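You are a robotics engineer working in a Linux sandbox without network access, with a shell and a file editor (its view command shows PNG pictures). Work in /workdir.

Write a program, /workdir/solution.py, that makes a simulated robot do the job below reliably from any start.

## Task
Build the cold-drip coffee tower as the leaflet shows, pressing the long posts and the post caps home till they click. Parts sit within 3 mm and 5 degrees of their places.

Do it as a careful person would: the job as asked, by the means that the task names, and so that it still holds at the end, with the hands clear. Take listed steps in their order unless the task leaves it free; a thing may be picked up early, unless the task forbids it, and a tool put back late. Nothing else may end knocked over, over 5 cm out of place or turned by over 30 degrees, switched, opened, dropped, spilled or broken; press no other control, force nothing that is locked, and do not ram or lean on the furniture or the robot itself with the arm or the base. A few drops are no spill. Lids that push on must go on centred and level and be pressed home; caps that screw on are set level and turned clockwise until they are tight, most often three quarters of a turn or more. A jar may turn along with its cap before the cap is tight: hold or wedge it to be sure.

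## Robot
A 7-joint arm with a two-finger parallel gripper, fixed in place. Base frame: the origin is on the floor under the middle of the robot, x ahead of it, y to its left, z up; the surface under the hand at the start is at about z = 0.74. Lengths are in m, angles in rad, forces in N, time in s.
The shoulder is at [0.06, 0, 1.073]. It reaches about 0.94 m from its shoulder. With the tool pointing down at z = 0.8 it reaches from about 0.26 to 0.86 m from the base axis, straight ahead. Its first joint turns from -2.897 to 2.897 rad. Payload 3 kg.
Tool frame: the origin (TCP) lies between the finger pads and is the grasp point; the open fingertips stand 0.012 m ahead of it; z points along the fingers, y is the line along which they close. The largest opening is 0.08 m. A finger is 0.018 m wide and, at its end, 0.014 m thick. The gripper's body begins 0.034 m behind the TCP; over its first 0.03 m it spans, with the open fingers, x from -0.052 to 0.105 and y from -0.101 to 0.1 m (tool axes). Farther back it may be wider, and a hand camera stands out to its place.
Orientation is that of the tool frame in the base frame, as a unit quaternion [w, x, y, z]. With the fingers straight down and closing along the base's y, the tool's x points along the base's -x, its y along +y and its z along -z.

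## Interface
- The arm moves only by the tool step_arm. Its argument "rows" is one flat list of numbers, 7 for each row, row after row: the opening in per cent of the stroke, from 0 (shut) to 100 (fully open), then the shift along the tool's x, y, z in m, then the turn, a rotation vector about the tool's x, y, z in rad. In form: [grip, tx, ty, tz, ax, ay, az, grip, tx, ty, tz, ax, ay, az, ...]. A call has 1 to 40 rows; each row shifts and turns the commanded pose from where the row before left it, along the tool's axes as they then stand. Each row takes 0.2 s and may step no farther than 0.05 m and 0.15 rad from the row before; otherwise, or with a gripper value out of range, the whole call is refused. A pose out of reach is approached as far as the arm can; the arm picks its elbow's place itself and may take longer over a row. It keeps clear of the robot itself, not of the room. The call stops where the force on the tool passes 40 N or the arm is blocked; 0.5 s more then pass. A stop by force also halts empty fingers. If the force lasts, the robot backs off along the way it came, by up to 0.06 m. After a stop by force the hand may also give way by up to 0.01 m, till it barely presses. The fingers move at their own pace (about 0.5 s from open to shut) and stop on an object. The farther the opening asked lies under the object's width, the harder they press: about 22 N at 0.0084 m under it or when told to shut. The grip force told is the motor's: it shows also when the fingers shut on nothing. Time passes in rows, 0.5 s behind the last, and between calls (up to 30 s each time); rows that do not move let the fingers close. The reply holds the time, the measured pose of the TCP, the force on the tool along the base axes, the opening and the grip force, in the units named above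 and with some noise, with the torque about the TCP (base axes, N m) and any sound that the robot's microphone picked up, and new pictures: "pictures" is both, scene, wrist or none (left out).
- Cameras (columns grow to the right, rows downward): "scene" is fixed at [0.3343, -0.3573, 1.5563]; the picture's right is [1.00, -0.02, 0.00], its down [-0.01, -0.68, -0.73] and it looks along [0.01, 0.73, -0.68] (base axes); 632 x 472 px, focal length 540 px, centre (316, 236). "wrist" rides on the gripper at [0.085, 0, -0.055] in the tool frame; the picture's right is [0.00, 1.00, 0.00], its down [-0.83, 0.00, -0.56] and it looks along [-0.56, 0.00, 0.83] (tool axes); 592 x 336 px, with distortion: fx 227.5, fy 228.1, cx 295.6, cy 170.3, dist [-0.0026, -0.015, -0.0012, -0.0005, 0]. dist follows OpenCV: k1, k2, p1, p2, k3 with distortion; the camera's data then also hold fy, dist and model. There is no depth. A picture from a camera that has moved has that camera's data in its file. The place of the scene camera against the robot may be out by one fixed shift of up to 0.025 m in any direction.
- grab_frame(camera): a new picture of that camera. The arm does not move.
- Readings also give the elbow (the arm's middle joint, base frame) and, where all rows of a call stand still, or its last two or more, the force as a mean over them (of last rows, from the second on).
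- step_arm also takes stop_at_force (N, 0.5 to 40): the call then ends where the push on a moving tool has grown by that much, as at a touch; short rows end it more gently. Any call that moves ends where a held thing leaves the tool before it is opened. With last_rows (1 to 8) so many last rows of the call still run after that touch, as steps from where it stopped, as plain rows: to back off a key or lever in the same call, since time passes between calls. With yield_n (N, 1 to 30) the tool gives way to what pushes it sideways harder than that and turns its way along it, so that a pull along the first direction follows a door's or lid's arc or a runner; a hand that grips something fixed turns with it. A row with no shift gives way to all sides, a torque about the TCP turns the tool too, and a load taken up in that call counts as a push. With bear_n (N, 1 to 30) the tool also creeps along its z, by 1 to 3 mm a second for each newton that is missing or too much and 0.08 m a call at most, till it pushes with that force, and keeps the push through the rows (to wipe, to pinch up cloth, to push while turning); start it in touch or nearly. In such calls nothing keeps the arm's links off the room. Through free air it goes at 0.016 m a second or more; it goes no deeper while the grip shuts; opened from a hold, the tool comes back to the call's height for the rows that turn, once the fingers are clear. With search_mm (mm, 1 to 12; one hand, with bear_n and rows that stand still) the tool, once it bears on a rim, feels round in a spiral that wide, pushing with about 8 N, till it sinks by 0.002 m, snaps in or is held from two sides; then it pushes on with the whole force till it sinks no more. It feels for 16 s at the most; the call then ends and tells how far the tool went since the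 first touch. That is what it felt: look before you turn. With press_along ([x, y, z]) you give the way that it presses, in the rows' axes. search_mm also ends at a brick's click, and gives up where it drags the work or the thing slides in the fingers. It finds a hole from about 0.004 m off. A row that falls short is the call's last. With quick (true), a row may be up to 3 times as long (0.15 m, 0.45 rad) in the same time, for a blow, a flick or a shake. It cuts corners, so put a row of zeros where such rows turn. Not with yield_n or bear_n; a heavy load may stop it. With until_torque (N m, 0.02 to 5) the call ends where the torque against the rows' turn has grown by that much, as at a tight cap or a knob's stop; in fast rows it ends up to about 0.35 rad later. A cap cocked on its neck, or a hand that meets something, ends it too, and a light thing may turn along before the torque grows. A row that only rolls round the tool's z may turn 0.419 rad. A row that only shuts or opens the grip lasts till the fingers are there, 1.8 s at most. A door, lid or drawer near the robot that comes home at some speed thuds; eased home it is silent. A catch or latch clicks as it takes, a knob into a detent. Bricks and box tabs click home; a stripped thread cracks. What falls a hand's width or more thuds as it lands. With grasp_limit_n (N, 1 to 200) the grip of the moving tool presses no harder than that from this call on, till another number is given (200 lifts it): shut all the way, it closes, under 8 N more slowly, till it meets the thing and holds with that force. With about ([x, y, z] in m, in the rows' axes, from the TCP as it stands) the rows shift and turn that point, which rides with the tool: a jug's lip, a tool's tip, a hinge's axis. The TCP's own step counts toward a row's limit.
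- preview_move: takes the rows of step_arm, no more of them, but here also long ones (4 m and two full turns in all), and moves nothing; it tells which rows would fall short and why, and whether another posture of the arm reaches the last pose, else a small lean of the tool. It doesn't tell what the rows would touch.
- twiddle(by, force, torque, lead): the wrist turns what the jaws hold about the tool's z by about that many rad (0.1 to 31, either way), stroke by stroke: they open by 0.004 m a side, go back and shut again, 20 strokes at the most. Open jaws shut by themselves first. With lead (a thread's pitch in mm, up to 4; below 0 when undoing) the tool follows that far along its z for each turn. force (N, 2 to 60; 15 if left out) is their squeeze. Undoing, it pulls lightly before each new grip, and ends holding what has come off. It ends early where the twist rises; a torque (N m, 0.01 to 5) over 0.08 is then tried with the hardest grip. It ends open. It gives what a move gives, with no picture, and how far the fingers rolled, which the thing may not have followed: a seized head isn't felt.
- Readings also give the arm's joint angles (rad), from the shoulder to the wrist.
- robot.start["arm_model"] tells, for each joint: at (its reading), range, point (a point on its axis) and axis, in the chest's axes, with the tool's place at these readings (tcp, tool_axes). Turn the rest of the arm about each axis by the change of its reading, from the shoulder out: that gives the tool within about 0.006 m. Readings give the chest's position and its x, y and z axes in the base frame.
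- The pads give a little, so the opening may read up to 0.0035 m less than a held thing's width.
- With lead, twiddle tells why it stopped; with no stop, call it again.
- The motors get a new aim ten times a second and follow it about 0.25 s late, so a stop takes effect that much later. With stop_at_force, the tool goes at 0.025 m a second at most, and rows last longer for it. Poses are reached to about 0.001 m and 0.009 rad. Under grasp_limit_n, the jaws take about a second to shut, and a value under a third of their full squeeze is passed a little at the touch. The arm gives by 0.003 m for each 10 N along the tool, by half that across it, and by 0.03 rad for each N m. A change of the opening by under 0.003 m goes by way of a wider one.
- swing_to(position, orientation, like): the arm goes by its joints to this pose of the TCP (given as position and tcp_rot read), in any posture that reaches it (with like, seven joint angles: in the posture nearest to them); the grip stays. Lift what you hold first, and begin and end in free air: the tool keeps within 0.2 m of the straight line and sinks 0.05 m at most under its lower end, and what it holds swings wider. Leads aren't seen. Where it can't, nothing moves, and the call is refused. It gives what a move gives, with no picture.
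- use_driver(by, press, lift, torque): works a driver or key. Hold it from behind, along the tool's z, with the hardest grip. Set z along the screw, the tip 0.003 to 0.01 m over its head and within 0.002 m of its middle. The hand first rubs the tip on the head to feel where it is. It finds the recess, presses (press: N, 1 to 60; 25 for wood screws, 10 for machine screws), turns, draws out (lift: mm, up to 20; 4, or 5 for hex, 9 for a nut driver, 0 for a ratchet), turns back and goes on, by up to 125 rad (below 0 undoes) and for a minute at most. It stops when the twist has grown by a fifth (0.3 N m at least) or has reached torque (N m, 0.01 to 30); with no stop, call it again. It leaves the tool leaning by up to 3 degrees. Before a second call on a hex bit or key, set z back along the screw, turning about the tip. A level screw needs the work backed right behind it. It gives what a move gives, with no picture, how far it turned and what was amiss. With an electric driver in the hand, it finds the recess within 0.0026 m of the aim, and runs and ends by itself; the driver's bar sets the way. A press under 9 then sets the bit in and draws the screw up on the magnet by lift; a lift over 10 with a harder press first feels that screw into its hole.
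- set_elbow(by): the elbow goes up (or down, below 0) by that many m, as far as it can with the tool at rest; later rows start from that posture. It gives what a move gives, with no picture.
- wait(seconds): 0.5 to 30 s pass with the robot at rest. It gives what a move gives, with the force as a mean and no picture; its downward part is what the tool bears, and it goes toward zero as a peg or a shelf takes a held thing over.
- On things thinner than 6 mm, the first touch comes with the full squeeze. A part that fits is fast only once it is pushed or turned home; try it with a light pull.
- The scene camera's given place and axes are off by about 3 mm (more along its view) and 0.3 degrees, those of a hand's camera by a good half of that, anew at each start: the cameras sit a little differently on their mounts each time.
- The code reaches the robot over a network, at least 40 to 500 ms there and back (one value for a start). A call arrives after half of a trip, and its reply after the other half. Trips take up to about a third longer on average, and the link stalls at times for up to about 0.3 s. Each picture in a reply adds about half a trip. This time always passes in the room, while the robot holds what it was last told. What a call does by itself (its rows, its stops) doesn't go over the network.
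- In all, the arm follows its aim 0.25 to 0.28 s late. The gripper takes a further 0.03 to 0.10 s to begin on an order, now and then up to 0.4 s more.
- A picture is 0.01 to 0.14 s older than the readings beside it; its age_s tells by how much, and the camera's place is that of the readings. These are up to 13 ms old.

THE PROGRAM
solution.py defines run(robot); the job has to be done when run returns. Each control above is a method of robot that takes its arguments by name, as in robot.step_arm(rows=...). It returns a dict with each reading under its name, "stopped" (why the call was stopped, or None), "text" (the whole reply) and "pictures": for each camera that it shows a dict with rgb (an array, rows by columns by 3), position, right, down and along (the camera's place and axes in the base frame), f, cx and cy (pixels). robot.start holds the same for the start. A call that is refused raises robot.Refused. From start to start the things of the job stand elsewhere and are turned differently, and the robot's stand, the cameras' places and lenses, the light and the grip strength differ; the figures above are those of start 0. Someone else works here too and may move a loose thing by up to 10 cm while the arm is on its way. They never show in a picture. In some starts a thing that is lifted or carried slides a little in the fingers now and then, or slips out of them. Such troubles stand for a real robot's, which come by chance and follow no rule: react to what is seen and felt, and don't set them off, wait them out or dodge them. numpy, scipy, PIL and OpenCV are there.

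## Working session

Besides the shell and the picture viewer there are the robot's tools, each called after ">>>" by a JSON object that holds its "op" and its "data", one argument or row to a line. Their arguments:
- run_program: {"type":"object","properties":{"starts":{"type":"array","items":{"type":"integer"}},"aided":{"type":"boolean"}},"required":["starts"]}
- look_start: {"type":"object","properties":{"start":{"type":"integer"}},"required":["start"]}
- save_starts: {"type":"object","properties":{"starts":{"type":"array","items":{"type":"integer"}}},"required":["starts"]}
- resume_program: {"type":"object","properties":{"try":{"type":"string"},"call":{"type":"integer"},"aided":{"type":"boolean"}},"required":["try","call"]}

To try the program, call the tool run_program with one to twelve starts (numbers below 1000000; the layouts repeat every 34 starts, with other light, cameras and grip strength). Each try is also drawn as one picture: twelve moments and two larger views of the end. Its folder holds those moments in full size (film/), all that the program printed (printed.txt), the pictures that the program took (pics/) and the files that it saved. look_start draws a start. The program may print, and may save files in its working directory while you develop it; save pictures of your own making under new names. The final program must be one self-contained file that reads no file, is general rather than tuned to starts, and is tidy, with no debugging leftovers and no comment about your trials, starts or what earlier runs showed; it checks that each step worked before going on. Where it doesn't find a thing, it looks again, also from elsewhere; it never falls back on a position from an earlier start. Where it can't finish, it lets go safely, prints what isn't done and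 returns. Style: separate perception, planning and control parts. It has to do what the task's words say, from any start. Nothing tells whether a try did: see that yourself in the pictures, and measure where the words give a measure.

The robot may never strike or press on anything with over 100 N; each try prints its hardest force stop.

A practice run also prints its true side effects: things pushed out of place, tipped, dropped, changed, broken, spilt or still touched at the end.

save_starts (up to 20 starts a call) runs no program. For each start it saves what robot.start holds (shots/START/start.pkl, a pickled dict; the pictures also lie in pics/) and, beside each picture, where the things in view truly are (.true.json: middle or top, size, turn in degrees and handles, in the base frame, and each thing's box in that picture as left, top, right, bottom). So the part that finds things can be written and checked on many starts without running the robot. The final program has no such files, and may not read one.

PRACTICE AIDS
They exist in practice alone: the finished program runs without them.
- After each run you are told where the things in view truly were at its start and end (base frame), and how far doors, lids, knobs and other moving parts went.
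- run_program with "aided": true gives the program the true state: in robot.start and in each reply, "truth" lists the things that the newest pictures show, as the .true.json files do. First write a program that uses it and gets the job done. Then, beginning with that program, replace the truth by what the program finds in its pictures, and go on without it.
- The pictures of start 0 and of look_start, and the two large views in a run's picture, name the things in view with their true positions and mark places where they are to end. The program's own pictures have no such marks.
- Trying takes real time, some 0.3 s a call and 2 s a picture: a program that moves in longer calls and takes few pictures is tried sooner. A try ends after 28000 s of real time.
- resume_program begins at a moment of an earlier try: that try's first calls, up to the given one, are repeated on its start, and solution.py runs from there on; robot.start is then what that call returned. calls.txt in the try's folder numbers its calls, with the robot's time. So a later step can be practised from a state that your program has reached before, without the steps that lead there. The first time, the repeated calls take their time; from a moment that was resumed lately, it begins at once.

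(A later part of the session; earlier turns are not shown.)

```bash
cd /workdir && cat src/g_arm.py src/c_kit.py
```

```text
# ============================================================== control

class Trouble(Exception):
    """A step did not work. place is where to look for the cause, if not under the hand."""

    def __init__(self, message, place=None):
        super().__init__(message)
        self.place = place


class Dropped(Trouble):
    """The part has left the fingers."""


class Lost(Exception):
    """A part that the job needs cannot be found."""


class Arm:
    """Moves the tool, and keeps track of what it was told and of what it felt and heard."""

    def __init__(self, robot):
        self.robot = robot
        self.clicks = 0     # joints heard to click home, less those heard to come loose
        self.note(robot.start)
        self.aim = self.tool
        self.jaws = STROKE

    def note(self, reply):
        self.reply = reply
        w, x, y, z = reply['tcp_rot']
        self.tool = Pose(reply['position'], Rotation.from_quat([x, y, z, w]).as_matrix())
        self.force = np.array(reply.get('mean force', reply['contact_force']))
        self.opening = reply['grip_width']
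        for line in reply['text'].splitlines():
            if line.startswith('heard:'):
                self.clicks += line.count('snap') - line.count('pop')

    def rows(self, poses):
        rows = []
        for last, pose in zip([self.aim] + poses, poses):
            step = last.inverse() @ pose
            rows += [100 * self.jaws / STROKE, *step.p, *turn_of(step.R)]
        return [float(number) for number in rows]

    def can_follow(self, poses):
        """Whether the arm's joints would let the tool go through the poses."""
        picked = np.unique(np.linspace(0, len(poses) - 1, 38).round().astype(int))
        try:
            preview = self.robot.preview_move(rows=self.rows([poses[i] for i in picked]))
        except self.robot.Refused:
            return False
        return 'row' not in preview.get('would fall short', '')

    def send(self, poses, **options):
        """One call with a row for each pose. Tells whether it ended at a touch that was asked for."""
        try:
            self.note(self.robot.step_arm(rows=self.rows(poses), **options))
        except self.robot.Refused as refusal:
            raise Trouble(f'the arm refused a move ({refusal})') from refusal
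        stopped, text = self.reply['stopped'], self.reply['text']
        if not stopped and 'out of reach' not in text:
            self.aim = poses[-1]
            return False
        self.aim = self.tool
        if 'left the tool' in text:
            raise Dropped('the part slipped out of the fingers')
        if 'as was asked' not in text:
            raise Trouble(f'the arm was stopped ({stopped or "out of reach"})')
        return True

    def steps(self, poses, stride):
        steps = []
        for last, pose in zip([self.aim] + poses, poses):
            count = int(max(norm(pose.p - last.p) / stride, norm(turn_of(last.R.T @ pose.R)) / 0.14)) + 1
            steps += [between(last, pose, (k + 1) / count) for k in range(count)]
        return steps

    def move(self, *poses, stride=0.04, rest=0, **options):
        """Goes through the poses in free air."""
        steps = self.steps(list(poses), stride) + [poses[-1]] * rest
        while len(steps) > 40:
            self.send(steps[:30])
            self.raise_elbow()
            steps = steps[30:]
        self.send(steps, **options)

    def raise_elbow(self):
        """Turns of the wrist swing the elbow aside and down. This brings it back to where the plans take it to be."""
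        if self.reply['elbow'][2] < arm_joints(self.tool)[1][2] - 6 * MM:
            self.note(self.robot.set_elbow(by=0.3))

    @property
    def twisted(self):
        angles = self.reply['joint angles']
        return abs(angles[2]) > 1.2 or abs(angles[4]) > 2.0

    def swing_to(self, pose):
        """Swings the arm by its joints to a pose, in the posture in which all its hinges are level."""
        x, y, z, w = Rotation.from_matrix(pose.R).as_quat().tolist()
        like = [azimuth(pose.p), 0.0, 0.0, 1.8, 0.0, 1.3, 0.0]
        with suppress(self.robot.Refused):
            self.note(self.robot.swing_to(position=pose.p.tolist(), orientation=[w, x, y, z], like=like))
            self.aim = self.tool

    def climb(self, height):
        """Feels its way up toward that height, a stretch at a time where the joints are at their ends."""
        for _ in range(25):
            began = self.tool.p[2]
            try:
                self.feel(max(height - began, 0) * UP, 12, stride=0.01)
                break
            except Trouble:
                if self.tool.p[2] < began + 1 * MM:
                    break

    def feel(self, shift, force, stride=0.002):
        """Goes straight on, slowly, until the shift is made or the tool meets that force. Tells whether it did."""
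        steps = self.steps([self.aim.shifted(shift)], stride) if norm(shift) > 0.5 * MM else []
        return any(self.send(steps[k:k + 40], stop_at_force=force) for k in range(0, len(steps), 40))

    def correct(self, pose, share=1.0):
        """Makes the move that the readings show to be left to a pose nearby, or a share of it."""
        self.move(Pose(self.aim.p + share * (pose.p - self.tool.p),
                       rotation(share * turn_of(pose.R @ self.tool.R.T)) @ self.aim.R), stride=0.02, rest=1)

    def sink_to(self, pose, force):
        """Goes level to over a pose nearby and feels its way down to it. Tells whether it met something."""
        down = max(self.tool.p[2] - pose.p[2], 0) * UP
        self.correct(pose.shifted(down))
        return self.feel(-down, force, stride=0.005)

    def settle_at(self, pose, tolerance):
        for share in (1.0, 0.7, 0.6, 0.5):
            left = pose.p - self.tool.p
            if norm(left * [1, 1, 0.5]) < tolerance and norm(turn_of(pose.R @ self.tool.R.T)) < 0.008:
                break
            self.correct(pose, share)

    def set_jaws(self, opening):
        self.jaws = min(opening, STROKE)
        self.send([self.aim])

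    def picture(self, *poses, stride=0.04):
        """What the hand camera shows once the tool has gone through the poses and come to rest."""
        self.move(*(poses or [self.aim]), stride=stride, rest=3 if poses else 0, pictures='wrist')
        if norm(self.aim.p - self.tool.p) > 4 * MM or norm(turn_of(self.aim.R @ self.tool.R.T)) > 0.015:
            self.aim = self.tool
        return self.reply['pictures']['wrist']


@dataclass
class Hold:
    """Where the fingers take a part, in mm: how low on it they reach, its width there, and how far off its axis."""
    height: float
    width: float
    offset: float = 0


@dataclass(eq=False)
class Kind:
    """One sort of part. Its measures are in mm, heights counted from its foot.

    rings are circles (radius, height) that stand out in a picture from above, and
    patches are areas (inner radius, outer radius, height, tint) of a known colour.
    """
    name: str
    count: int
    lathes: list
    patches: list
    rings: list = ()
    usual: float = 0    # the score that its rings and patches usually reach
    raised: float = 0   # how far its foot stands over the table before it is used
    entry: float = 0    # how deep it sinks into its seat
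    play: float = 3     # how far from the middle of its seat it may show and yet be in it
    holds: tuple = ()   # for when it stands upright
    spare: tuple = ()   # more holds, for when it has fallen over
    flank: tuple = ()   # more tints, which show when it has fallen over
    brass: tuple = ()   # the heights of fittings that look like a post cap

    @property
    def height(self):
        return max(lathe.high for lathe in self.lathes)

    @property
    def radius(self):
        return max(lathe.radius for lathe in self.lathes)

    @property
    def stands(self):
        """Whether it can stand on the table by itself."""
        return self.corners[0, 0] > 8 * MM

    @property
    def slender(self):
        return self.height > 4 * self.radius

    @property
    def tints(self):
        return {tint for *_, tint in self.patches} | set(self.flank)

    @cached_property
    def corners(self):
        return np.vstack([lathe.corners for lathe in self.lathes if not lathe.hollow])

    def hull(self, count):
        """Rings of that many points round its corners."""
        return np.array([r * heading(2 * np.pi * k / count) + z * UP
                         for r, z in self.corners if r for k in range(count)])


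# Tints against the white table: lightness, red over blue, and green over both, as logarithms.
WALNUT, CORK, BRASS, THIN_BRASS = (-1.22, 0.47, -0.04), (-0.47, 0.57, 0.05), (-0.6, 0.9, 0.25), (-0.5, 0.6, 0.18)
BLACK, STEEL, MESH = (-1.5, -0.06, -0.02), (-0.59, -0.05, -0.01), (-0.24, 0.04, 0.01)
GLASS, DEEP_GLASS, COLLAR = (-0.22, -0.05, 0.02), (-0.41, -0.04, 0.02), (-1.0, -0.04, 0.0)

SOCKETS = np.array([66 * heading(k * 120 * DEG) for k in range(3)])

BASE = Kind('tower base', 1,
            [Lathe([(84, 3), (84, 22), (39.8, 22), (39.8, 17), (0, 17), (0, 3)]), *(bore(5.1, 22, s) for s in SOCKETS)],
            rings=[(84, 20), (39, 20)], usual=0.55, patches=[(44, 78, 20, WALNUT), (0, 34, 20, CORK)])
SHELF = Kind('round shelf', 2,
             [Lathe([(84, 0), (84, 12), (28.3, 12), (28.3, 0)]), *(bore(5.7, 12, s) for s in SOCKETS)],
             rings=[(84, 8), (28, 8)], usual=0.68, patches=[(34, 78, 8, WALNUT)],
             holds=(Hold(2.5, 55.7, -56.2), Hold(2.5, 55.7, 56.2)), entry=25)
LONG_POST = Kind('long post', 3,
                 [solid((3.8, 0), (5, 1.5), (5, 13), (10, 13), (10, 164), (5, 164), (5, 187), (3.3, 189))],
                 patches=[(0, 5, 45, WALNUT), (0, 5, 95, WALNUT), (0, 5, 155, WALNUT)],
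                 raised=5, entry=13, holds=(Hold(165, 10),),
                 spare=tuple(Hold(z, 20) for z in (16, 40, 65, 90, 115, 143)))
SHORT_POST = Kind('short post', 3,
                  [solid((10, 0), (10, 16), (10, 106), (5, 106), (5, 127), (3.3, 129), marks=(1,))],
                  patches=[(0, 5, 32, WALNUT), (0, 5, 82, WALNUT)],
                  raised=18, entry=13, brass=(8,), holds=(Hold(108, 10),),
                  spare=tuple(Hold(z, 20) for z in (4, 25, 45, 65, 86)))
NEEDLE = Kind('valve needle', 1, [solid((0.5, 0), (3, 8), (3, 108), (8, 108), (8, 126.5), (6.5, 127.5))],
              patches=[(0, 5, 116, BRASS)], raised=4, entry=107, play=4.5, holds=(Hold(111, 16),),
              spare=tuple(Hold(z, 6) for z in (12, 30, 60, 88)), flank=(THIN_BRASS,), brass=(117,))
CAP = Kind('post cap', 3, [solid((10, 0), (10, 17), (5.6, 22))],
           rings=[(10, 8)], usual=0.25, patches=[(0, 7, 8, BRASS)], holds=(Hold(3, 20),), entry=11)
FILTER = Kind('filter disc', 1, [solid((21, 0), (22, 1.5), (22, 5), (2.5, 5), (2.5, 45), (7, 45), (7, 57.5))],
              rings=[(22, 4), (7, 50)], usual=0.26, patches=[(8, 18, 4, MESH)],
              entry=67, play=4.5, holds=(Hold(51, 14),), flank=(STEEL,))
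SHOWER_LID = Kind('shower lid', 1,
                  [Lathe([(22, 0), (23, 1.5), (23, 7), (28, 7), (28, 19), (25, 19), (21, 3), (0, 3), (0, 0)],
                         marks=(5,))],
                  rings=[(24.5, 20)], usual=0.55, patches=[(0, 20, 14, STEEL)], holds=(Hold(8, 56),), entry=7)
FUNNEL_LID = Kind('funnel lid', 1, [solid((20, 0), (22, 2), (22, 8), (27.8, 8), (27.8, 19), (26.8, 20))],
                  rings=[(28, 14)], usual=0.65, patches=[(0, 23, 14, BLACK)], holds=(Hold(9, 55),), entry=8)
FLASK_LID = Kind('flask lid', 1,
                 [solid((20, 0), (22, 2), (22, 8), (28.8, 8), (28.8, 19), (27.8, 20)), bore(4.5, 20, (0, 0, 0))],
                 rings=[(29, 14)], usual=0.62, patches=[(7, 24, 14, WALNUT)], holds=(Hold(9, 57),), entry=8)
CARAFE = Kind('glass carafe', 1,
              [solid((36, 0), (38.8, 3), (38.8, 52), (32, 70), (25.8, 86.3), (25.8, 105), marks=(5,), clear=True)],
              rings=[(38, 4), (38.8, 50), (25, 100)], usual=0.35, patches=[(0, 30, 50, GLASS)],
              holds=(Hold(91, 51.6),), entry=5)
CYLINDER = Kind('grounds cylinder', 1,
                [Lathe([(34, 17.6), (34, 25.3), (27.6, 25.3), (27.6, 17.6)]),
                 solid((27.5, 25.3), (27.5, 74.6), marks=(1,), clear=True)],
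                rings=[(34, 20), (27, 75)], usual=0.33, patches=[(28, 33, 20, COLLAR), (0, 20, 50, DEEP_GLASS)],
                entry=17.5, holds=(Hold(58, 55),), spare=(Hold(28, 55), Hold(43, 55)))
FLASK = Kind('water flask', 1,
             [Lathe([(34.1, 15.3), (34.1, 21), (27.5, 21), (27.5, 15.3)]),
              solid((27.7, 21), (33.5, 27), (41.2, 38), (45.7, 48), (45.5, 58), (44.1, 68), (36.4, 78), (27.2, 87.7),
                    (27.2, 104.6), marks=(8,), clear=True)],
             rings=[(34, 20), (45.7, 50), (26.5, 100)], usual=0.26, patches=[(0, 38, 50, GLASS)],
             entry=15.3, holds=(Hold(90, 54.4),), flank=(COLLAR,), brass=(5, 15))

KINDS = [BASE, SHELF, LONG_POST, SHORT_POST, FLASK, CARAFE, CYLINDER,
         FUNNEL_LID, FLASK_LID, SHOWER_LID, FILTER, NEEDLE, CAP]
RACK_SLOTS = [(LONG_POST, -38, 56), (LONG_POST, 22, 56), (LONG_POST, 82, 56),
              (SHORT_POST, -56, 0), (SHORT_POST, 0, 0), (SHORT_POST, 56, 0), (NEEDLE, 109, 0)]
# The rack as upright columns (u, v, top, radius): its plate, the pins for the short posts and the boss for the needle.
RACK_TOP = np.array([*((u, 28, 18, 50) for u in np.linspace(-28, 82, 6)),
                     *((27 + u * (105 - r), 28 + v * (50 - r), 18, r)
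                       for u in (-1, 1) for v in (-1, 1) for r in (6, 20)),
                     *((u, 0, 30, 4.5) for u in (-56, 0, 56)), (109, 0, 52, 9)])
TABLE = 0.74
STROKE = 0.08
UPRIGHT = 12 * DEG


@dataclass(eq=False)
class Part:
    kind: Kind
    pose: Pose           # of its foot
    slot: tuple = None   # its place in the rack, while it stands there

    @property
    def middle(self):
        return self.pose(UP * self.kind.height / 2)

    @property
    def upright(self):
        return self.pose.lean < UPRIGHT

    @property
    def lowest(self):
        return self.pose.p[2] + (self.kind.corners @ [-np.sin(self.pose.lean), np.cos(self.pose.lean)]).min()


def racked(rack, slots):
    return [Part(kind, rack @ Pose(np.array([u, v, kind.raised]) * MM), (kind, u, v)) for kind, u, v in slots]


@dataclass
class Step:
    """One line of the leaflet: a kind goes on the part that guides it, its foot that many mm over the table."""
    kind: Kind
    guide: Kind
    height: float
    socket: bool = False
    clicks: bool = False
    drop: float = 1.5   # how far over its seat it is let go, to settle by its own weight
    lead: float = 0     # for a part that nothing guides as it falls: how far ahead of the hand it is aimed


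LEAFLET = [*[Step(LONG_POST, BASE, 9.5, socket=True, clicks=True, drop=3)] * 3,
           Step(CARAFE, BASE, 17.2),
           Step(FUNNEL_LID, CARAFE, 114.2),
           Step(SHELF, LONG_POST, 172.5),
           Step(CYLINDER, SHELF, 166.5),
           Step(FILTER, CYLINDER, 174, drop=18, lead=1),
           Step(SHOWER_LID, CYLINDER, 234.5),
           *[Step(SHORT_POST, SHELF, 184.2, socket=True)] * 3,
           Step(SHELF, SHORT_POST, 289.8),
           *[Step(CAP, SHELF, 301.5, socket=True, clicks=True, drop=0)] * 3,
           Step(FLASK, SHELF, 285.7),
           Step(FLASK_LID, FLASK, 382.3),
           Step(NEEDLE, FLASK_LID, 295)]


def steps_left(tower):
    left = list(LEAFLET)
    for part in tower[1:]:
        left.remove(next(step for step in left if step.kind is part.kind))
    return left


def seats(step, tower):
    """The free places in the tower for the part of this step."""
    guides = [part.pose for part in tower if part.kind is step.guide]
    yaw = tower[0].pose.yaw
    if step.kind is SHELF:
        places = [np.mean([post.p for post in guides], 0)]
        yaw += np.mean([wrap(np.arctan2(*(post.p - places[0])[1::-1]) - yaw, 120 * DEG) for post in guides])
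    else:
        places = guides[-1](SOCKETS * MM) if step.socket else [guides[-1].p]
    poses = [standing(flat(place) + (TABLE + step.height * MM) * UP, yaw) for place in places]
    return [pose for pose in poses
            if not any(part.kind is step.kind and norm(part.pose.p - pose.p) < 0.02 for part in tower)]


def sits_at(part, pose):
    return norm(part.pose.p - pose.p) < part.kind.play * MM and part.pose.lean < 3.5 * DEG
```

>>> {"op": "run_program", "data": {
  "starts": [149,150,151,152,153,154,155,156,157,158,159,160]
}}

```text
start 149: the program ran to its end; ended at 1167 s after 456 calls; force stops 0; side effects: none; picture: runs/041_start149/film.png
truly, at the start (base frame, m): tower base middle [0.461, -0.455, 0.751], turned -63.0 degrees; short post middle [0.31, -0.622, 0.822], turned -134.0 degrees; short post middle [0.271, -0.662, 0.822], turned -134.0 degrees; short post middle [0.232, -0.703, 0.822], turned -134.0 degrees; round shelf middle [0.591, -0.293, 0.746], turned -135.0 degrees; round shelf middle [0.702, -0.052, 0.746], turned -48.0 degrees; glass carafe middle [0.235, -0.504, 0.792], turned 168.0 degrees; funnel lid middle [0.257, -0.358, 0.75], turned -17.0 degrees; grounds cylinder middle [0.154, -0.41, 0.777], turned 140.0 degrees; filter disc middle [0.315, -0.221, 0.769], turned -152.0 degrees; shower lid middle [0.526, -0.163, 0.749], turned 118.0 degrees; water flask middle [0.074, -0.66, 0.792], turned -175.0 degrees; flask lid middle [0.822, -0.139, 0.75], turned -165.0 degrees; valve needle middle [0.195, -0.741, 0.807], turned -134.0 degrees; long post middle [0.338, -0.674, 0.839], turned -134.0 degrees; post cap middle [0.35, -0.325, 0.751], turned 56.0 degrees
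truly, at the end (base frame, m): tower base middle [0.461, -0.455, 0.751], turned -63.0 degrees; short post middle [0.52, -0.424, 0.989], turned -62.0 degrees; short post middle [0.406, -0.418, 0.989], turned -63.0 degrees; short post middle [0.458, -0.52, 0.989], turned -93.0 degrees; round shelf middle [0.462, -0.455, 0.918], turned 177.0 degrees; round shelf middle [0.461, -0.454, 1.035], turned -63.0 degrees; glass carafe middle [0.461, -0.454, 0.809], turned 145.0 degrees; grounds cylinder middle [0.461, -0.455, 0.944], turned 157.0 degrees; filter disc middle [0.46, -0.454, 0.943], turned -165.0 degrees; shower lid middle [0.46, -0.454, 0.984], turned 64.0 degrees; water flask middle [0.461, -0.455, 1.078], turned -149.0 degrees; flask lid middle [0.461, -0.454, 1.132], turned 172.0 degrees; valve needle middle [0.462, -0.454, 1.098], turned -103.0 degrees; long post middle [0.52, -0.425, 0.844], turned -73.0 degrees; post cap middle [0.458, -0.52, 1.052], turned 123.0 degrees; long post middle [0.406, -0.419, 0.844], turned -73.0 degrees
The tower is built.

start 150: the program ran to its end; ended at 1017 s after 456 calls; force stops 0; side effects: none; picture: runs/041_start150/film.png
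truly, at the start (base frame, m): tower base middle [0.431, 0.474, 0.751], turned 178.0 degrees; short post middle [0.6, 0.346, 0.822], turned -62.0 degrees; short post middle [0.626, 0.296, 0.822], turned -62.0 degrees; short post middle [0.652, 0.247, 0.822], turned -62.0 degrees; round shelf middle [0.246, 0.63, 0.746], turned -39.0 degrees; round shelf middle [0.014, 0.72, 0.746], turned -149.0 degrees; glass carafe middle [0.399, 0.233, 0.792], turned 30.0 degrees; funnel lid middle [0.204, 0.339, 0.75], turned -34.0 degrees; grounds cylinder middle [0.498, 0.129, 0.777], turned 57.0 degrees; filter disc middle [0.122, 0.556, 0.769], turned -67.0 degrees; shower lid middle [0.076, 0.479, 0.749], turned -17.0 degrees; water flask middle [0.548, 0.022, 0.792], turned -45.0 degrees; flask lid middle [0.202, 0.798, 0.75], turned -66.0 degrees; valve needle middle [0.677, 0.2, 0.807], turned -62.0 degrees; long post middle [0.658, 0.356, 0.839], turned -62.0 degrees; post cap middle [0.337, 0.338, 0.751], turned -92.0 degrees
truly, at the end (base frame, m): tower base middle [0.431, 0.474, 0.751], turned 178.0 degrees; short post middle [0.375, 0.509, 0.989], turned -103.0 degrees; short post middle [0.489, 0.505, 0.989], turned -112.0 degrees; short post middle [0.428, 0.408, 0.989], turned 48.0 degrees; round shelf middle [0.431, 0.474, 0.918], turned -62.0 degrees; round shelf middle [0.431, 0.474, 1.035], turned 178.0 degrees; glass carafe middle [0.43, 0.474, 0.809], turned 28.0 degrees; funnel lid middle [0.429, 0.474, 0.864], turned 140.0 degrees; grounds cylinder middle [0.432, 0.473, 0.944], turned 145.0 degrees; filter disc middle [0.432, 0.474, 0.943], turned -99.0 degrees; shower lid middle [0.431, 0.473, 0.984], turned -50.0 degrees; water flask middle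 [0.43, 0.474, 1.078], turned 3.0 degrees; flask lid middle [0.43, 0.475, 1.132], turned -89.0 degrees; valve needle middle [0.43, 0.476, 1.098], turned -32.0 degrees; long post middle [0.375, 0.509, 0.844], turned -102.0 degrees; post cap middle [0.489, 0.505, 1.052], turned -84.0 degrees
Setback: the funnel lid is not where it was.
The tower is built.

start 151: the program ran to its end; ended at 1510 s after 545 calls; force stops 0; side effects: none; picture: runs/041_start151/film.png
truly, at the start (base frame, m): tower base middle [0.31, 0.385, 0.751], turned -53.0 degrees; short post middle [0.549, 0.356, 0.822], turned -66.0 degrees; short post middle [0.572, 0.305, 0.822], turned -66.0 degrees; short post middle [0.595, 0.254, 0.822], turned -66.0 degrees; round shelf middle [0.223, 0.59, 0.746], turned -45.0 degrees; round shelf middle [-0.066, 0.633, 0.746], turned 45.0 degrees; glass carafe middle [0.356, 0.165, 0.792], turned -34.0 degrees; funnel lid middle [0.463, 0.476, 0.75], turned 67.0 degrees; grounds cylinder middle [0.408, 0.266, 0.777], turned -128.0 degrees; filter disc middle [0.112, 0.358, 0.769], turned -70.0 degrees; shower lid middle [0.207, 0.287, 0.749], turned -127.0 degrees; water flask middle [0.534, 0.089, 0.792], turned 17.0 degrees; flask lid middle [0.059, 0.741, 0.75], turned 9.0 degrees; valve needle middle [0.617, 0.206, 0.807], turned -66.0 degrees; long post middle [0.607, 0.363, 0.839], turned -66.0 degrees; post cap middle [0.485, 0.374, 0.751], turned 22.0 degrees
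truly, at the end (base frame, m): tower base middle [0.31, 0.385, 0.751], turned -53.0 degrees; short post middle [0.249, 0.41, 0.989], turned -93.0 degrees; short post middle [0.318, 0.319, 0.989], turned -83.0 degrees; short post middle [0.363, 0.425, 0.989], turned -123.0 degrees; round shelf middle [0.31, 0.384, 0.918], turned -52.0 degrees; round shelf middle [0.311, 0.385, 1.035], turned 67.0 degrees; glass carafe middle [0.309, 0.384, 0.809], turned -35.0 degrees; grounds cylinder middle [0.311, 0.384, 0.944], turned -161.0 degrees; filter disc middle [0.311, 0.384, 0.943], turned -63.0 degrees; shower lid middle [0.31, 0.384, 0.984], turned -109.0 degrees; water flask middle [0.534, 0.089, 0.792], turned 17.0 degrees; flask lid middle [0.059, 0.741, 0.75], turned 9.0 degrees; valve needle middle [0.617, 0.206, 0.807], turned -66.0 degrees; long post middle [0.249, 0.41, 0.844], turned -93.0 degrees; post cap middle [0.407, 0.332, 0.751], turned 26.0 degrees; long post middle [0.318, 0.319, 0.844], turned -83.0 degrees
Setback: the post cap is not where it was.
Setback: the hand cannot get at the post cap.
Setback: the hand cannot get at the post cap.
Setback: the hand cannot get at the post cap.
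Setback: the hand cannot get at the post cap.
Setback: the hand cannot get at the post cap.
Setback: the hand cannot get at the post cap.
Setback: the hand cannot get at the post cap.
Setback: the hand cannot get at the post cap.
Setback: the hand cannot get at the post cap.
Setback: the hand cannot get at the post cap.
Setback: the hand cannot get at the post cap.
Setback: the hand cannot get at the post cap.
Setback: the hand cannot get at the post cap.
Not done: these parts are not in the tower: post cap, water flask, flask lid, valve needle.

start 152: the program ran to its end; ended at 1049 s after 440 calls; force stops 0; side effects: none; picture: runs/041_start152/film.png
truly, at the start (base frame, m): tower base middle [0.578, 0.509, 0.751], turned 146.0 degrees; short post middle [0.505, 0.261, 0.822], turned -40.0 degrees; short post middle [0.547, 0.225, 0.822], turned -40.0 degrees; short post middle [0.59, 0.189, 0.822], turned -40.0 degrees; round shelf middle [0.297, 0.591, 0.746], turned -46.0 degrees; round shelf middle [-0.004, 0.646, 0.746], turned 121.0 degrees; glass carafe middle [0.466, 0.152, 0.792], turned 76.0 degrees; funnel lid middle [0.245, 0.331, 0.75], turned 138.0 degrees; grounds cylinder middle [0.642, 0.009, 0.777], turned -171.0 degrees; filter disc middle [0.253, 0.437, 0.769], turned 135.0 degrees; shower lid middle [0.14, 0.524, 0.749], turned 25.0 degrees; water flask middle [0.744, 0.111, 0.792], turned -65.0 degrees; flask lid middle [0.228, 0.746, 0.75], turned -129.0 degrees; valve needle middle [0.63, 0.154, 0.807], turned -41.0 degrees; long post middle [0.555, 0.292, 0.839], turned -40.0 degrees; post cap middle [0.333, 0.363, 0.751], turned 21.0 degrees
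truly, at the end (base frame, m): tower base middle [0.578, 0.509, 0.751], turned 146.0 degrees; short post middle [0.549, 0.568, 0.989], turned 26.0 degrees; short post middle [0.643, 0.505, 0.989], turned 6.0 degrees; short post middle [0.54, 0.454, 0.989], turned 36.0 degrees; round shelf middle [0.578, 0.509, 0.918], turned -94.0 degrees; round shelf middle [0.578, 0.509, 1.035], turned 26.0 degrees; glass carafe middle [0.577, 0.508, 0.809], turned 43.0 degrees; grounds cylinder middle [0.576, 0.509, 0.944], turned 175.0 degrees; filter disc middle [0.577, 0.509, 0.943], turned 111.0 degrees; shower lid middle [0.577, 0.508, 0.984], turned -18.0 degrees; water flask middle [0.578, 0.509, 1.078], turned -40.0 degrees; flask lid middle [0.578, 0.508, 1.132], turned -153.0 degrees; valve needle middle [0.578, 0.508, 1.098], turned -44.0 degrees; long post middle [0.548, 0.568, 0.844], turned 16.0 degrees; post cap middle [0.549, 0.568, 1.052], turned 77.0 degrees; long post middle [0.643, 0.505, 0.844], turned -14.0 degrees
The tower is built.

start 153: the program ran to its end; ended at 1678 s after 720 calls; force stops 0; side effects: none; picture: runs/041_start153/film.png
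truly, at the start (base frame, m): tower base middle [0.449, 0.483, 0.751], turned -47.0 degrees; short post middle [0.553, 0.396, 0.822], turned -42.0 degrees; short post middle [0.595, 0.359, 0.822], turned -42.0 degrees; short post middle [0.637, 0.322, 0.822], turned -42.0 degrees; round shelf middle [0.314, 0.674, 0.746], turned -45.0 degrees; round shelf middle [0.022, 0.75, 0.746], turned 7.0 degrees; glass carafe middle [0.335, 0.265, 0.792], turned -56.0 degrees; funnel lid middle [0.092, 0.5, 0.75], turned 60.0 degrees; grounds cylinder middle [0.582, 0.128, 0.777], turned 163.0 degrees; filter disc middle [0.226, 0.301, 0.769], turned -61.0 degrees; shower lid middle [0.231, 0.409, 0.749], turned -42.0 degrees; water flask middle [0.733, 0.096, 0.792], turned 104.0 degrees; flask lid middle [0.229, 0.824, 0.75], turned 80.0 degrees; valve needle middle [0.677, 0.287, 0.807], turned -42.0 degrees; long post middle [0.604, 0.426, 0.839], turned -42.0 degrees; post cap middle [0.268, 0.557, 0.751], turned 41.0 degrees
truly, at the end (base frame, m): tower base middle [0.449, 0.483, 0.751], turned -47.0 degrees; short post middle [0.386, 0.502, 0.989], turned -96.0 degrees; short post middle [0.498, 0.529, 0.989], turned -108.0 degrees; short post middle [0.465, 0.419, 0.989], turned 71.0 degrees; round shelf middle [0.45, 0.483, 0.918], turned -46.0 degrees; round shelf middle [0.45, 0.483, 1.035], turned 74.0 degrees; glass carafe middle [0.45, 0.482, 0.809], turned -52.0 degrees; funnel lid middle [0.45, 0.482, 0.864], turned 153.0 degrees; grounds cylinder middle [0.451, 0.482, 0.944], turned -133.0 degrees; filter disc middle [0.451, 0.483, 0.943], turned -68.0 degrees; shower lid middle [0.45, 0.482, 0.984], turned -59.0 degrees; water flask middle [0.451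, 0.484, 1.078], turned 145.0 degrees; flask lid middle [0.451, 0.483, 1.132], turned 73.0 degrees; valve needle middle [1.009, 0.405, 0.745], turned -76.0 degrees; long post middle [0.386, 0.502, 0.844], turned 23.0 degrees; post cap middle [0.465, 0.418, 1.052], turned 93.0 degrees
Setback: the valve needle does not go in.
Setback: the valve needle is not where it was.
Stopped: the valve needle is nowhere to be seen.
Not done: these parts are not in the tower: valve needle.

start 154: the program ran to its end; ended at 1150 s after 474 calls; force stops 0; side effects: none; picture: runs/041_start154/film.png
truly, at the start (base frame, m): tower base middle [0.579, 0.097, 0.751], turned -8.0 degrees; short post middle [0.645, -0.092, 0.822], turned -110.0 degrees; short post middle [0.626, -0.145, 0.822], turned -110.0 degrees; short post middle [0.606, -0.198, 0.822], turned -110.0 degrees; round shelf middle [0.539, 0.322, 0.746], turned -85.0 degrees; round shelf middle [0.456, 0.58, 0.746], turned -50.0 degrees; glass carafe middle [0.477, -0.077, 0.792], turned -9.0 degrees; funnel lid middle [0.425, 0.039, 0.75], turned 134.0 degrees; grounds cylinder middle [0.48, -0.212, 0.777], turned 79.0 degrees; filter disc middle [0.384, 0.381, 0.769], turned -29.0 degrees; shower lid middle [0.402, 0.141, 0.749], turned -2.0 degrees; water flask middle [0.564, -0.408, 0.792], turned -171.0 degrees; flask lid middle [0.634, 0.558, 0.75], turned 79.0 degrees; valve needle middle [0.588, -0.247, 0.807], turned -110.0 degrees; long post middle [0.691, -0.129, 0.839], turned -110.0 degrees; post cap middle [0.374, 0.308, 0.751], turned -86.0 degrees
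truly, at the end (base frame, m): tower base middle [0.579, 0.097, 0.751], turned -8.0 degrees; short post middle [0.588, 0.162, 0.989], turned -157.0 degrees; short post middle [0.517, 0.072, 0.989], turned -147.0 degrees; round shelf middle [0.579, 0.097, 0.918], turned -127.0 degrees; round shelf middle [0.579, 0.097, 1.035], turned -128.0 degrees; glass carafe middle [0.579, 0.098, 0.809], turned -57.0 degrees; grounds cylinder middle [0.578, 0.097, 0.944], turned 93.0 degrees; filter disc middle [0.578, 0.099, 0.943], turned -67.0 degrees; water flask middle [0.58, 0.097, 1.078], turned -119.0 degrees; flask lid middle [0.579, 0.098, 1.132], turned 51.0 degrees; valve needle middle [0.578, 0.099, 1.098], turned -77.0 degrees; long post middle [0.588, 0.163, 0.844], turned -148.0 degrees; post cap middle [0.517, 0.072, 1.052], turned -82.0 degrees; long post middle [0.518, 0.072, 0.844], turned -148.0 degrees; post cap middle [0.631, 0.056, 1.052], turned -130.0 degrees; post cap middle [0.588, 0.162, 1.052], turned -26.0 degrees
Setback: the part slipped out of the fingers.
The tower is built.

start 155: the program ran to its end; ended at 1572 s after 488 calls; force stops 0; side effects: none; picture: runs/041_start155/film.png
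truly, at the start (base frame, m): tower base middle [0.545, -0.055, 0.751], turned 134.0 degrees; short post middle [0.472, -0.231, 0.822], turned -87.0 degrees; short post middle [0.476, -0.287, 0.822], turned -87.0 degrees; short post middle [0.479, -0.343, 0.822], turned -87.0 degrees; round shelf middle [0.57, 0.181, 0.746], turned -100.0 degrees; round shelf middle [0.478, 0.442, 0.746], turned -92.0 degrees; glass carafe middle [0.355, -0.244, 0.792], turned 137.0 degrees; funnel lid middle [0.298, -0.049, 0.75], turned -154.0 degrees; grounds cylinder middle [0.682, -0.311, 0.777], turned 7.0 degrees; filter disc middle [0.352, 0.11, 0.769], turned 110.0 degrees; shower lid middle [0.381, -0.007, 0.749], turned 1.0 degrees; water flask middle [0.352, -0.418, 0.792], turned 147.0 degrees; flask lid middle [0.638, 0.391, 0.75], turned 120.0 degrees; valve needle middle [0.482, -0.396, 0.807], turned -87.0 degrees; long post middle [0.529, -0.245, 0.839], turned -87.0 degrees; post cap middle [0.335, 0.2, 0.751], turned -27.0 degrees
truly, at the end (base frame, m): tower base middle [0.545, -0.055, 0.751], turned 134.0 degrees; short post middle [0.472, -0.231, 0.822], turned -87.0 degrees; short post middle [0.476, -0.287, 0.822], turned -87.0 degrees; short post middle [0.479, -0.343, 0.822], turned -87.0 degrees; round shelf middle [0.542, -0.055, 0.902], turned -98.0 degrees; round shelf middle [0.478, 0.442, 0.746], turned -92.0 degrees; glass carafe middle [0.545, -0.056, 0.809], turned -90.0 degrees; funnel lid middle [0.546, -0.057, 0.864], turned -151.0 degrees; grounds cylinder middle [0.682, -0.311, 0.777], turned 7.0 degrees; filter disc middle [0.352, 0.11, 0.769], turned 110.0 degrees; shower lid middle [0.377, -0.007, 0.749], turned 2.0 degrees;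 water flask middle [0.352, -0.418, 0.792], turned 147.0 degrees; flask lid middle [0.638, 0.391, 0.75], turned 120.0 degrees; valve needle middle [0.482, -0.396, 0.807], turned -87.0 degrees; long post middle [0.497, -0.101, 0.844], turned 49.0 degrees; post cap middle [0.335, 0.2, 0.751], turned -27.0 degrees
Setback: the part slipped out of the fingers.
Setback: the part slipped out of the fingers.
Setback: the round shelf does not sit right.
Setback: the tower is nowhere to be seen.
Setback: the tower is nowhere to be seen.
Setback: the tower is nowhere to be seen.
Setback: the tower is nowhere to be seen.
Setback: the tower is nowhere to be seen.
Setback: the tower is nowhere to be seen.
Setback: the tower is nowhere to be seen.
Setback: the tower is nowhere to be seen.
Setback: the tower is nowhere to be seen.
Setback: the tower is nowhere to be seen.
Setback: the tower is nowhere to be seen.
Not done: these parts are not in the tower: round shelf, grounds cylinder, filter disc, shower lid, short post, short post, short post, round shelf, post cap, post cap, post cap, water flask, flask lid, valve needle.
Not done: a post or a cap was not heard to click home.

start 156: the program ran to its end; ended at 1435 s after 523 calls; force stops 0; side effects: none; picture: runs/041_start156/film.png
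truly, at the start (base frame, m): tower base middle [0.486, 0.539, 0.751], turned -46.0 degrees; short post middle [0.613, 0.343, 0.822], turned -10.0 degrees; short post middle [0.669, 0.334, 0.822], turned -10.0 degrees; short post middle [0.724, 0.325, 0.822], turned -10.0 degrees; round shelf middle [0.311, 0.644, 0.746], turned -47.0 degrees; round shelf middle [0.006, 0.711, 0.746], turned -39.0 degrees; glass carafe middle [0.538, 0.287, 0.792], turned 128.0 degrees; funnel lid middle [0.12, 0.609, 0.75], turned -34.0 degrees; grounds cylinder middle [0.343, 0.3, 0.777], turned 179.0 degrees; filter disc middle [0.239, 0.533, 0.769], turned -49.0 degrees; shower lid middle [0.108, 0.5, 0.749], turned 113.0 degrees; water flask middle [0.641, 0.082, 0.792], turned -41.0 degrees; flask lid middle [0.215, 0.796, 0.75], turned 72.0 degrees; valve needle middle [0.776, 0.316, 0.807], turned -10.0 degrees; long post middle [0.64, 0.396, 0.839], turned -10.0 degrees; post cap middle [0.366, 0.45, 0.751], turned 155.0 degrees
truly, at the end (base frame, m): tower base middle [0.486, 0.539, 0.751], turned -46.0 degrees; short post middle [0.423, 0.558, 0.989], turned 43.0 degrees; short post middle [0.534, 0.584, 0.989], turned 53.0 degrees; short post middle [0.501, 0.475, 0.989], turned 93.0 degrees; round shelf middle [0.486, 0.539, 0.918], turned -46.0 degrees; round shelf middle [0.486, 0.539, 1.035], turned 74.0 degrees; glass carafe middle [0.486, 0.54, 0.809], turned 171.0 degrees; grounds cylinder middle [0.486, 0.538, 0.944], turned -157.0 degrees; filter disc middle [0.486, 0.539, 0.943], turned -65.0 degrees; shower lid middle [0.486, 0.538, 0.984], turned 57.0 degrees; water flask middle [0.487, 0.54, 1.078], turned 5.0 degrees; flask lid middle [0.488,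 0.539, 1.132], turned 50.0 degrees; valve needle middle [0.488, 0.538, 1.098], turned 63.0 degrees; long post middle [0.423, 0.558, 0.844], turned 23.0 degrees; post cap middle [0.534, 0.584, 1.052], turned -122.0 degrees; long post middle [0.534, 0.585, 0.844], turned 23.0 degrees
Setback: the arm has no clear way.
Setback: the part slipped out of the fingers.
Setback: the part slipped out of the fingers.
Setback: the part slipped out of the fingers.
Setback: the part slipped out of the fingers.
The tower is built.

start 157: the program ran to its end; ended at 1118 s after 461 calls; force stops 0; side effects: none; picture: runs/041_start157/film.png
truly, at the start (base frame, m): tower base middle [0.76, 0.011, 0.751], turned -176.0 degrees; short post middle [0.794, -0.136, 0.822], turned -80.0 degrees; short post middle [0.803, -0.191, 0.822], turned -80.0 degrees; short post middle [0.813, -0.247, 0.822], turned -80.0 degrees; round shelf middle [0.735, 0.216, 0.746], turned -85.0 degrees; round shelf middle [0.588, 0.481, 0.746], turned 175.0 degrees; glass carafe middle [0.549, -0.178, 0.792], turned 21.0 degrees; funnel lid middle [0.578, 0.236, 0.75], turned 162.0 degrees; grounds cylinder middle [0.536, -0.352, 0.777], turned 88.0 degrees; filter disc middle [0.562, -0.049, 0.769], turned -168.0 degrees; shower lid middle [0.486, 0.159, 0.749], turned 153.0 degrees; water flask middle [0.601, -0.474, 0.792], turned -65.0 degrees; flask lid middle [0.75, 0.401, 0.75], turned -131.0 degrees; valve needle middle [0.821, -0.299, 0.807], turned -80.0 degrees; long post middle [0.852, -0.145, 0.839], turned -80.0 degrees; post cap middle [0.588, 0.096, 0.751], turned 112.0 degrees
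truly, at the end (base frame, m): tower base middle [0.76, 0.011, 0.751], turned -176.0 degrees; short post middle [0.7, 0.039, 0.989], turned -148.0 degrees; short post middle [0.815, 0.048, 0.989], turned -46.0 degrees; short post middle [0.765, -0.055, 0.989], turned -6.0 degrees; round shelf middle [0.76, 0.01, 0.918], turned -176.0 degrees; round shelf middle [0.76, 0.011, 1.035], turned -175.0 degrees; glass carafe middle [0.759, 0.011, 0.809], turned 75.0 degrees; funnel lid middle [0.759, 0.01, 0.864], turned -64.0 degrees; grounds cylinder middle [0.76, 0.01, 0.944], turned 122.0 degrees; filter disc middle [0.76, 0.01, 0.943], turned -155.0 degrees; shower lid middle [0.759, 0.009, 0.984], turned 137.0 degrees; water flask middle [0.759, 0.01, 1.078], turned -21.0 degrees; flask lid middle [0.76, 0.011, 1.132], turned -157.0 degrees; valve needle middle [0.761, 0.011, 1.098], turned -56.0 degrees; long post middle [0.701, 0.039, 0.844], turned -26.0 degrees; post cap middle [0.765, -0.055, 1.052], turned 55.0 degrees
Setback: the part slipped out of the fingers.
The tower is built.

start 158: the program ran to its end; ended at 1073 s after 430 calls; force stops 0; side effects: none; picture: runs/041_start158/film.png
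truly, at the start (base frame, m): tower base middle [0.337, 0.46, 0.751], turned -140.0 degrees; short post middle [0.496, 0.372, 0.822], turned -23.0 degrees; short post middle [0.547, 0.351, 0.822], turned -23.0 degrees; short post middle [0.599, 0.329, 0.822], turned -23.0 degrees; round shelf middle [0.223, 0.668, 0.746], turned -55.0 degrees; round shelf middle [-0.018, 0.761, 0.746], turned -135.0 degrees; glass carafe middle [0.465, 0.275, 0.792], turned 38.0 degrees; funnel lid middle [0.189, 0.355, 0.75], turned -36.0 degrees; grounds cylinder middle [0.39, 0.173, 0.777], turned 66.0 degrees; filter disc middle [0.156, 0.456, 0.769], turned -137.0 degrees; shower lid middle [0.097, 0.588, 0.749], turned -50.0 degrees; water flask middle [0.512, 0.136, 0.792], turned -45.0 degrees; flask lid middle [0.108, 0.847, 0.75], turned 98.0 degrees; valve needle middle [0.648, 0.308, 0.807], turned -23.0 degrees; long post middle [0.534, 0.417, 0.839], turned -23.0 degrees; post cap middle [0.012, 0.533, 0.751], turned -75.0 degrees
truly, at the end (base frame, m): tower base middle [0.337, 0.46, 0.751], turned -140.0 degrees; short post middle [0.272, 0.449, 0.989], turned -100.0 degrees; short post middle [0.36, 0.523, 0.989], turned 51.0 degrees; short post middle [0.379, 0.41, 0.989], turned 30.0 degrees; round shelf middle [0.337, 0.461, 0.918], turned -20.0 degrees; round shelf middle [0.338, 0.461, 1.035], turned -141.0 degrees; glass carafe middle [0.338, 0.46, 0.809], turned 58.0 degrees; funnel lid middle [0.338, 0.459, 0.864], turned -56.0 degrees; grounds cylinder middle [0.336, 0.461, 0.944], turned 87.0 degrees; filter disc middle [0.335, 0.461, 0.943], turned -106.0 degrees; shower lid middle [0.336, 0.461, 0.984], turned -69.0 degrees; water flask middle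 [0.338, 0.46, 1.078], turned -5.0 degrees; flask lid middle [0.338, 0.461, 1.132], turned 89.0 degrees; valve needle middle [0.337, 0.46, 1.098], turned 8.0 degrees; long post middle [0.272, 0.449, 0.844], turned 30.0 degrees; post cap middle [0.379, 0.41, 1.052], turned -95.0 degrees
The tower is built.

start 159: the program ran to its end; ended at 1447 s after 615 calls; force stops 0; side effects: none; picture: runs/041_start159/film.png
truly, at the start (base frame, m): tower base middle [0.433, 0.387, 0.751], turned -40.0 degrees; short post middle [0.555, 0.324, 0.822], turned -44.0 degrees; short post middle [0.595, 0.285, 0.822], turned -44.0 degrees; short post middle [0.635, 0.245, 0.822], turned -44.0 degrees; round shelf middle [0.314, 0.548, 0.746], turned -41.0 degrees; round shelf middle [0.09, 0.64, 0.746], turned 72.0 degrees; glass carafe middle [0.416, 0.181, 0.792], turned 130.0 degrees; funnel lid middle [0.217, 0.343, 0.75], turned -74.0 degrees; grounds cylinder middle [0.72, 0.476, 0.777], turned 118.0 degrees; filter disc middle [0.547, 0.514, 0.769], turned 121.0 degrees; shower lid middle [0.125, 0.433, 0.749], turned -144.0 degrees; water flask middle [0.673, 0.015, 0.792], turned -109.0 degrees; flask lid middle [0.24, 0.732, 0.75], turned 151.0 degrees; valve needle middle [0.672, 0.208, 0.807], turned -44.0 degrees; long post middle [0.607, 0.351, 0.839], turned -44.0 degrees; post cap middle [0.304, 0.305, 0.751], turned -92.0 degrees
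truly, at the end (base frame, m): tower base middle [0.433, 0.387, 0.751], turned -40.0 degrees; short post middle [0.368, 0.399, 0.989], turned 60.0 degrees; short post middle [0.475, 0.437, 0.989], turned -111.0 degrees; short post middle [0.456, 0.324, 0.989], turned 11.0 degrees; round shelf middle [0.433, 0.387, 0.918], turned 80.0 degrees; round shelf middle [0.433, 0.387, 1.035], turned 80.0 degrees; glass carafe middle [0.433, 0.386, 0.809], turned 150.0 degrees; funnel lid middle [0.434, 0.386, 0.864], turned -14.0 degrees; grounds cylinder middle [0.433, 0.387, 0.944], turned 128.0 degrees; filter disc middle [0.433, 0.387, 0.943], turned 82.0 degrees; shower lid middle [0.433, 0.387, 0.984], turned -174.0 degrees; water flask middle [0.432, 0.387, 1.078], turned -59.0 degrees; flask lid middle [0.432, 0.389, 1.132], turned 135.0 degrees; valve needle middle [0.432, 0.389, 1.098], turned -9.0 degrees; long post middle [0.368, 0.398, 0.844], turned 19.0 degrees; post cap middle [0.475, 0.437, 1.052], turned -63.0 degrees
Setback: the part slipped out of the fingers.
Setback: the post cap is not where it was.
The tower is built.

start 160: the program ran to its end; ended at 1070 s after 473 calls; force stops 0; side effects: none; picture: runs/041_start160/film.png
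truly, at the start (base frame, m): tower base middle [0.55, 0.079, 0.751], turned -158.0 degrees; short post middle [0.658, -0.092, 0.822], turned -86.0 degrees; short post middle [0.663, -0.148, 0.822], turned -86.0 degrees; short post middle [0.667, -0.204, 0.822], turned -86.0 degrees; round shelf middle [0.643, 0.371, 0.746], turned -81.0 degrees; round shelf middle [0.437, 0.525, 0.746], turned -86.0 degrees; glass carafe middle [0.511, -0.107, 0.792], turned 91.0 degrees; funnel lid middle [0.366, 0.053, 0.75], turned 3.0 degrees; grounds cylinder middle [0.552, -0.246, 0.777], turned 18.0 degrees; filter disc middle [0.386, 0.19, 0.769], turned -13.0 degrees; shower lid middle [0.46, 0.273, 0.749], turned 63.0 degrees; water flask middle [0.382, -0.357, 0.792], turned 171.0 degrees; flask lid middle [0.662, 0.55, 0.75], turned -133.0 degrees; valve needle middle [0.671, -0.257, 0.807], turned -86.0 degrees; long post middle [0.715, -0.106, 0.839], turned -86.0 degrees; post cap middle [0.426, -0.076, 0.751], turned -31.0 degrees
truly, at the end (base frame, m): tower base middle [0.55, 0.079, 0.751], turned -158.0 degrees; short post middle [0.484, 0.089, 0.989], turned -148.0 degrees; short post middle [0.59, 0.131, 0.989], turned -19.0 degrees; round shelf middle [0.55, 0.08, 0.918], turned -159.0 degrees; round shelf middle [0.549, 0.079, 1.035], turned -158.0 degrees; glass carafe middle [0.549, 0.079, 0.809], turned -107.0 degrees; grounds cylinder middle [0.55, 0.078, 0.944], turned 45.0 degrees; filter disc middle [0.55, 0.079, 0.943], turned -1.0 degrees; shower lid middle [0.55, 0.078, 0.984], turned 4.0 degrees; water flask middle [0.55, 0.079, 1.078], turned -127.0 degrees; flask lid middle [0.55, 0.08, 1.132], turned -167.0 degrees; valve needle middle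 [0.55, 0.08, 1.098], turned -48.0 degrees; long post middle [0.484, 0.089, 0.844], turned -19.0 degrees; post cap middle [0.59, 0.131, 1.052], turned -50.0 degrees; long post middle [0.591, 0.131, 0.844], turned -39.0 degrees; post cap middle [0.484, 0.089, 1.052], turned -124.0 degrees
The tower is built.
```

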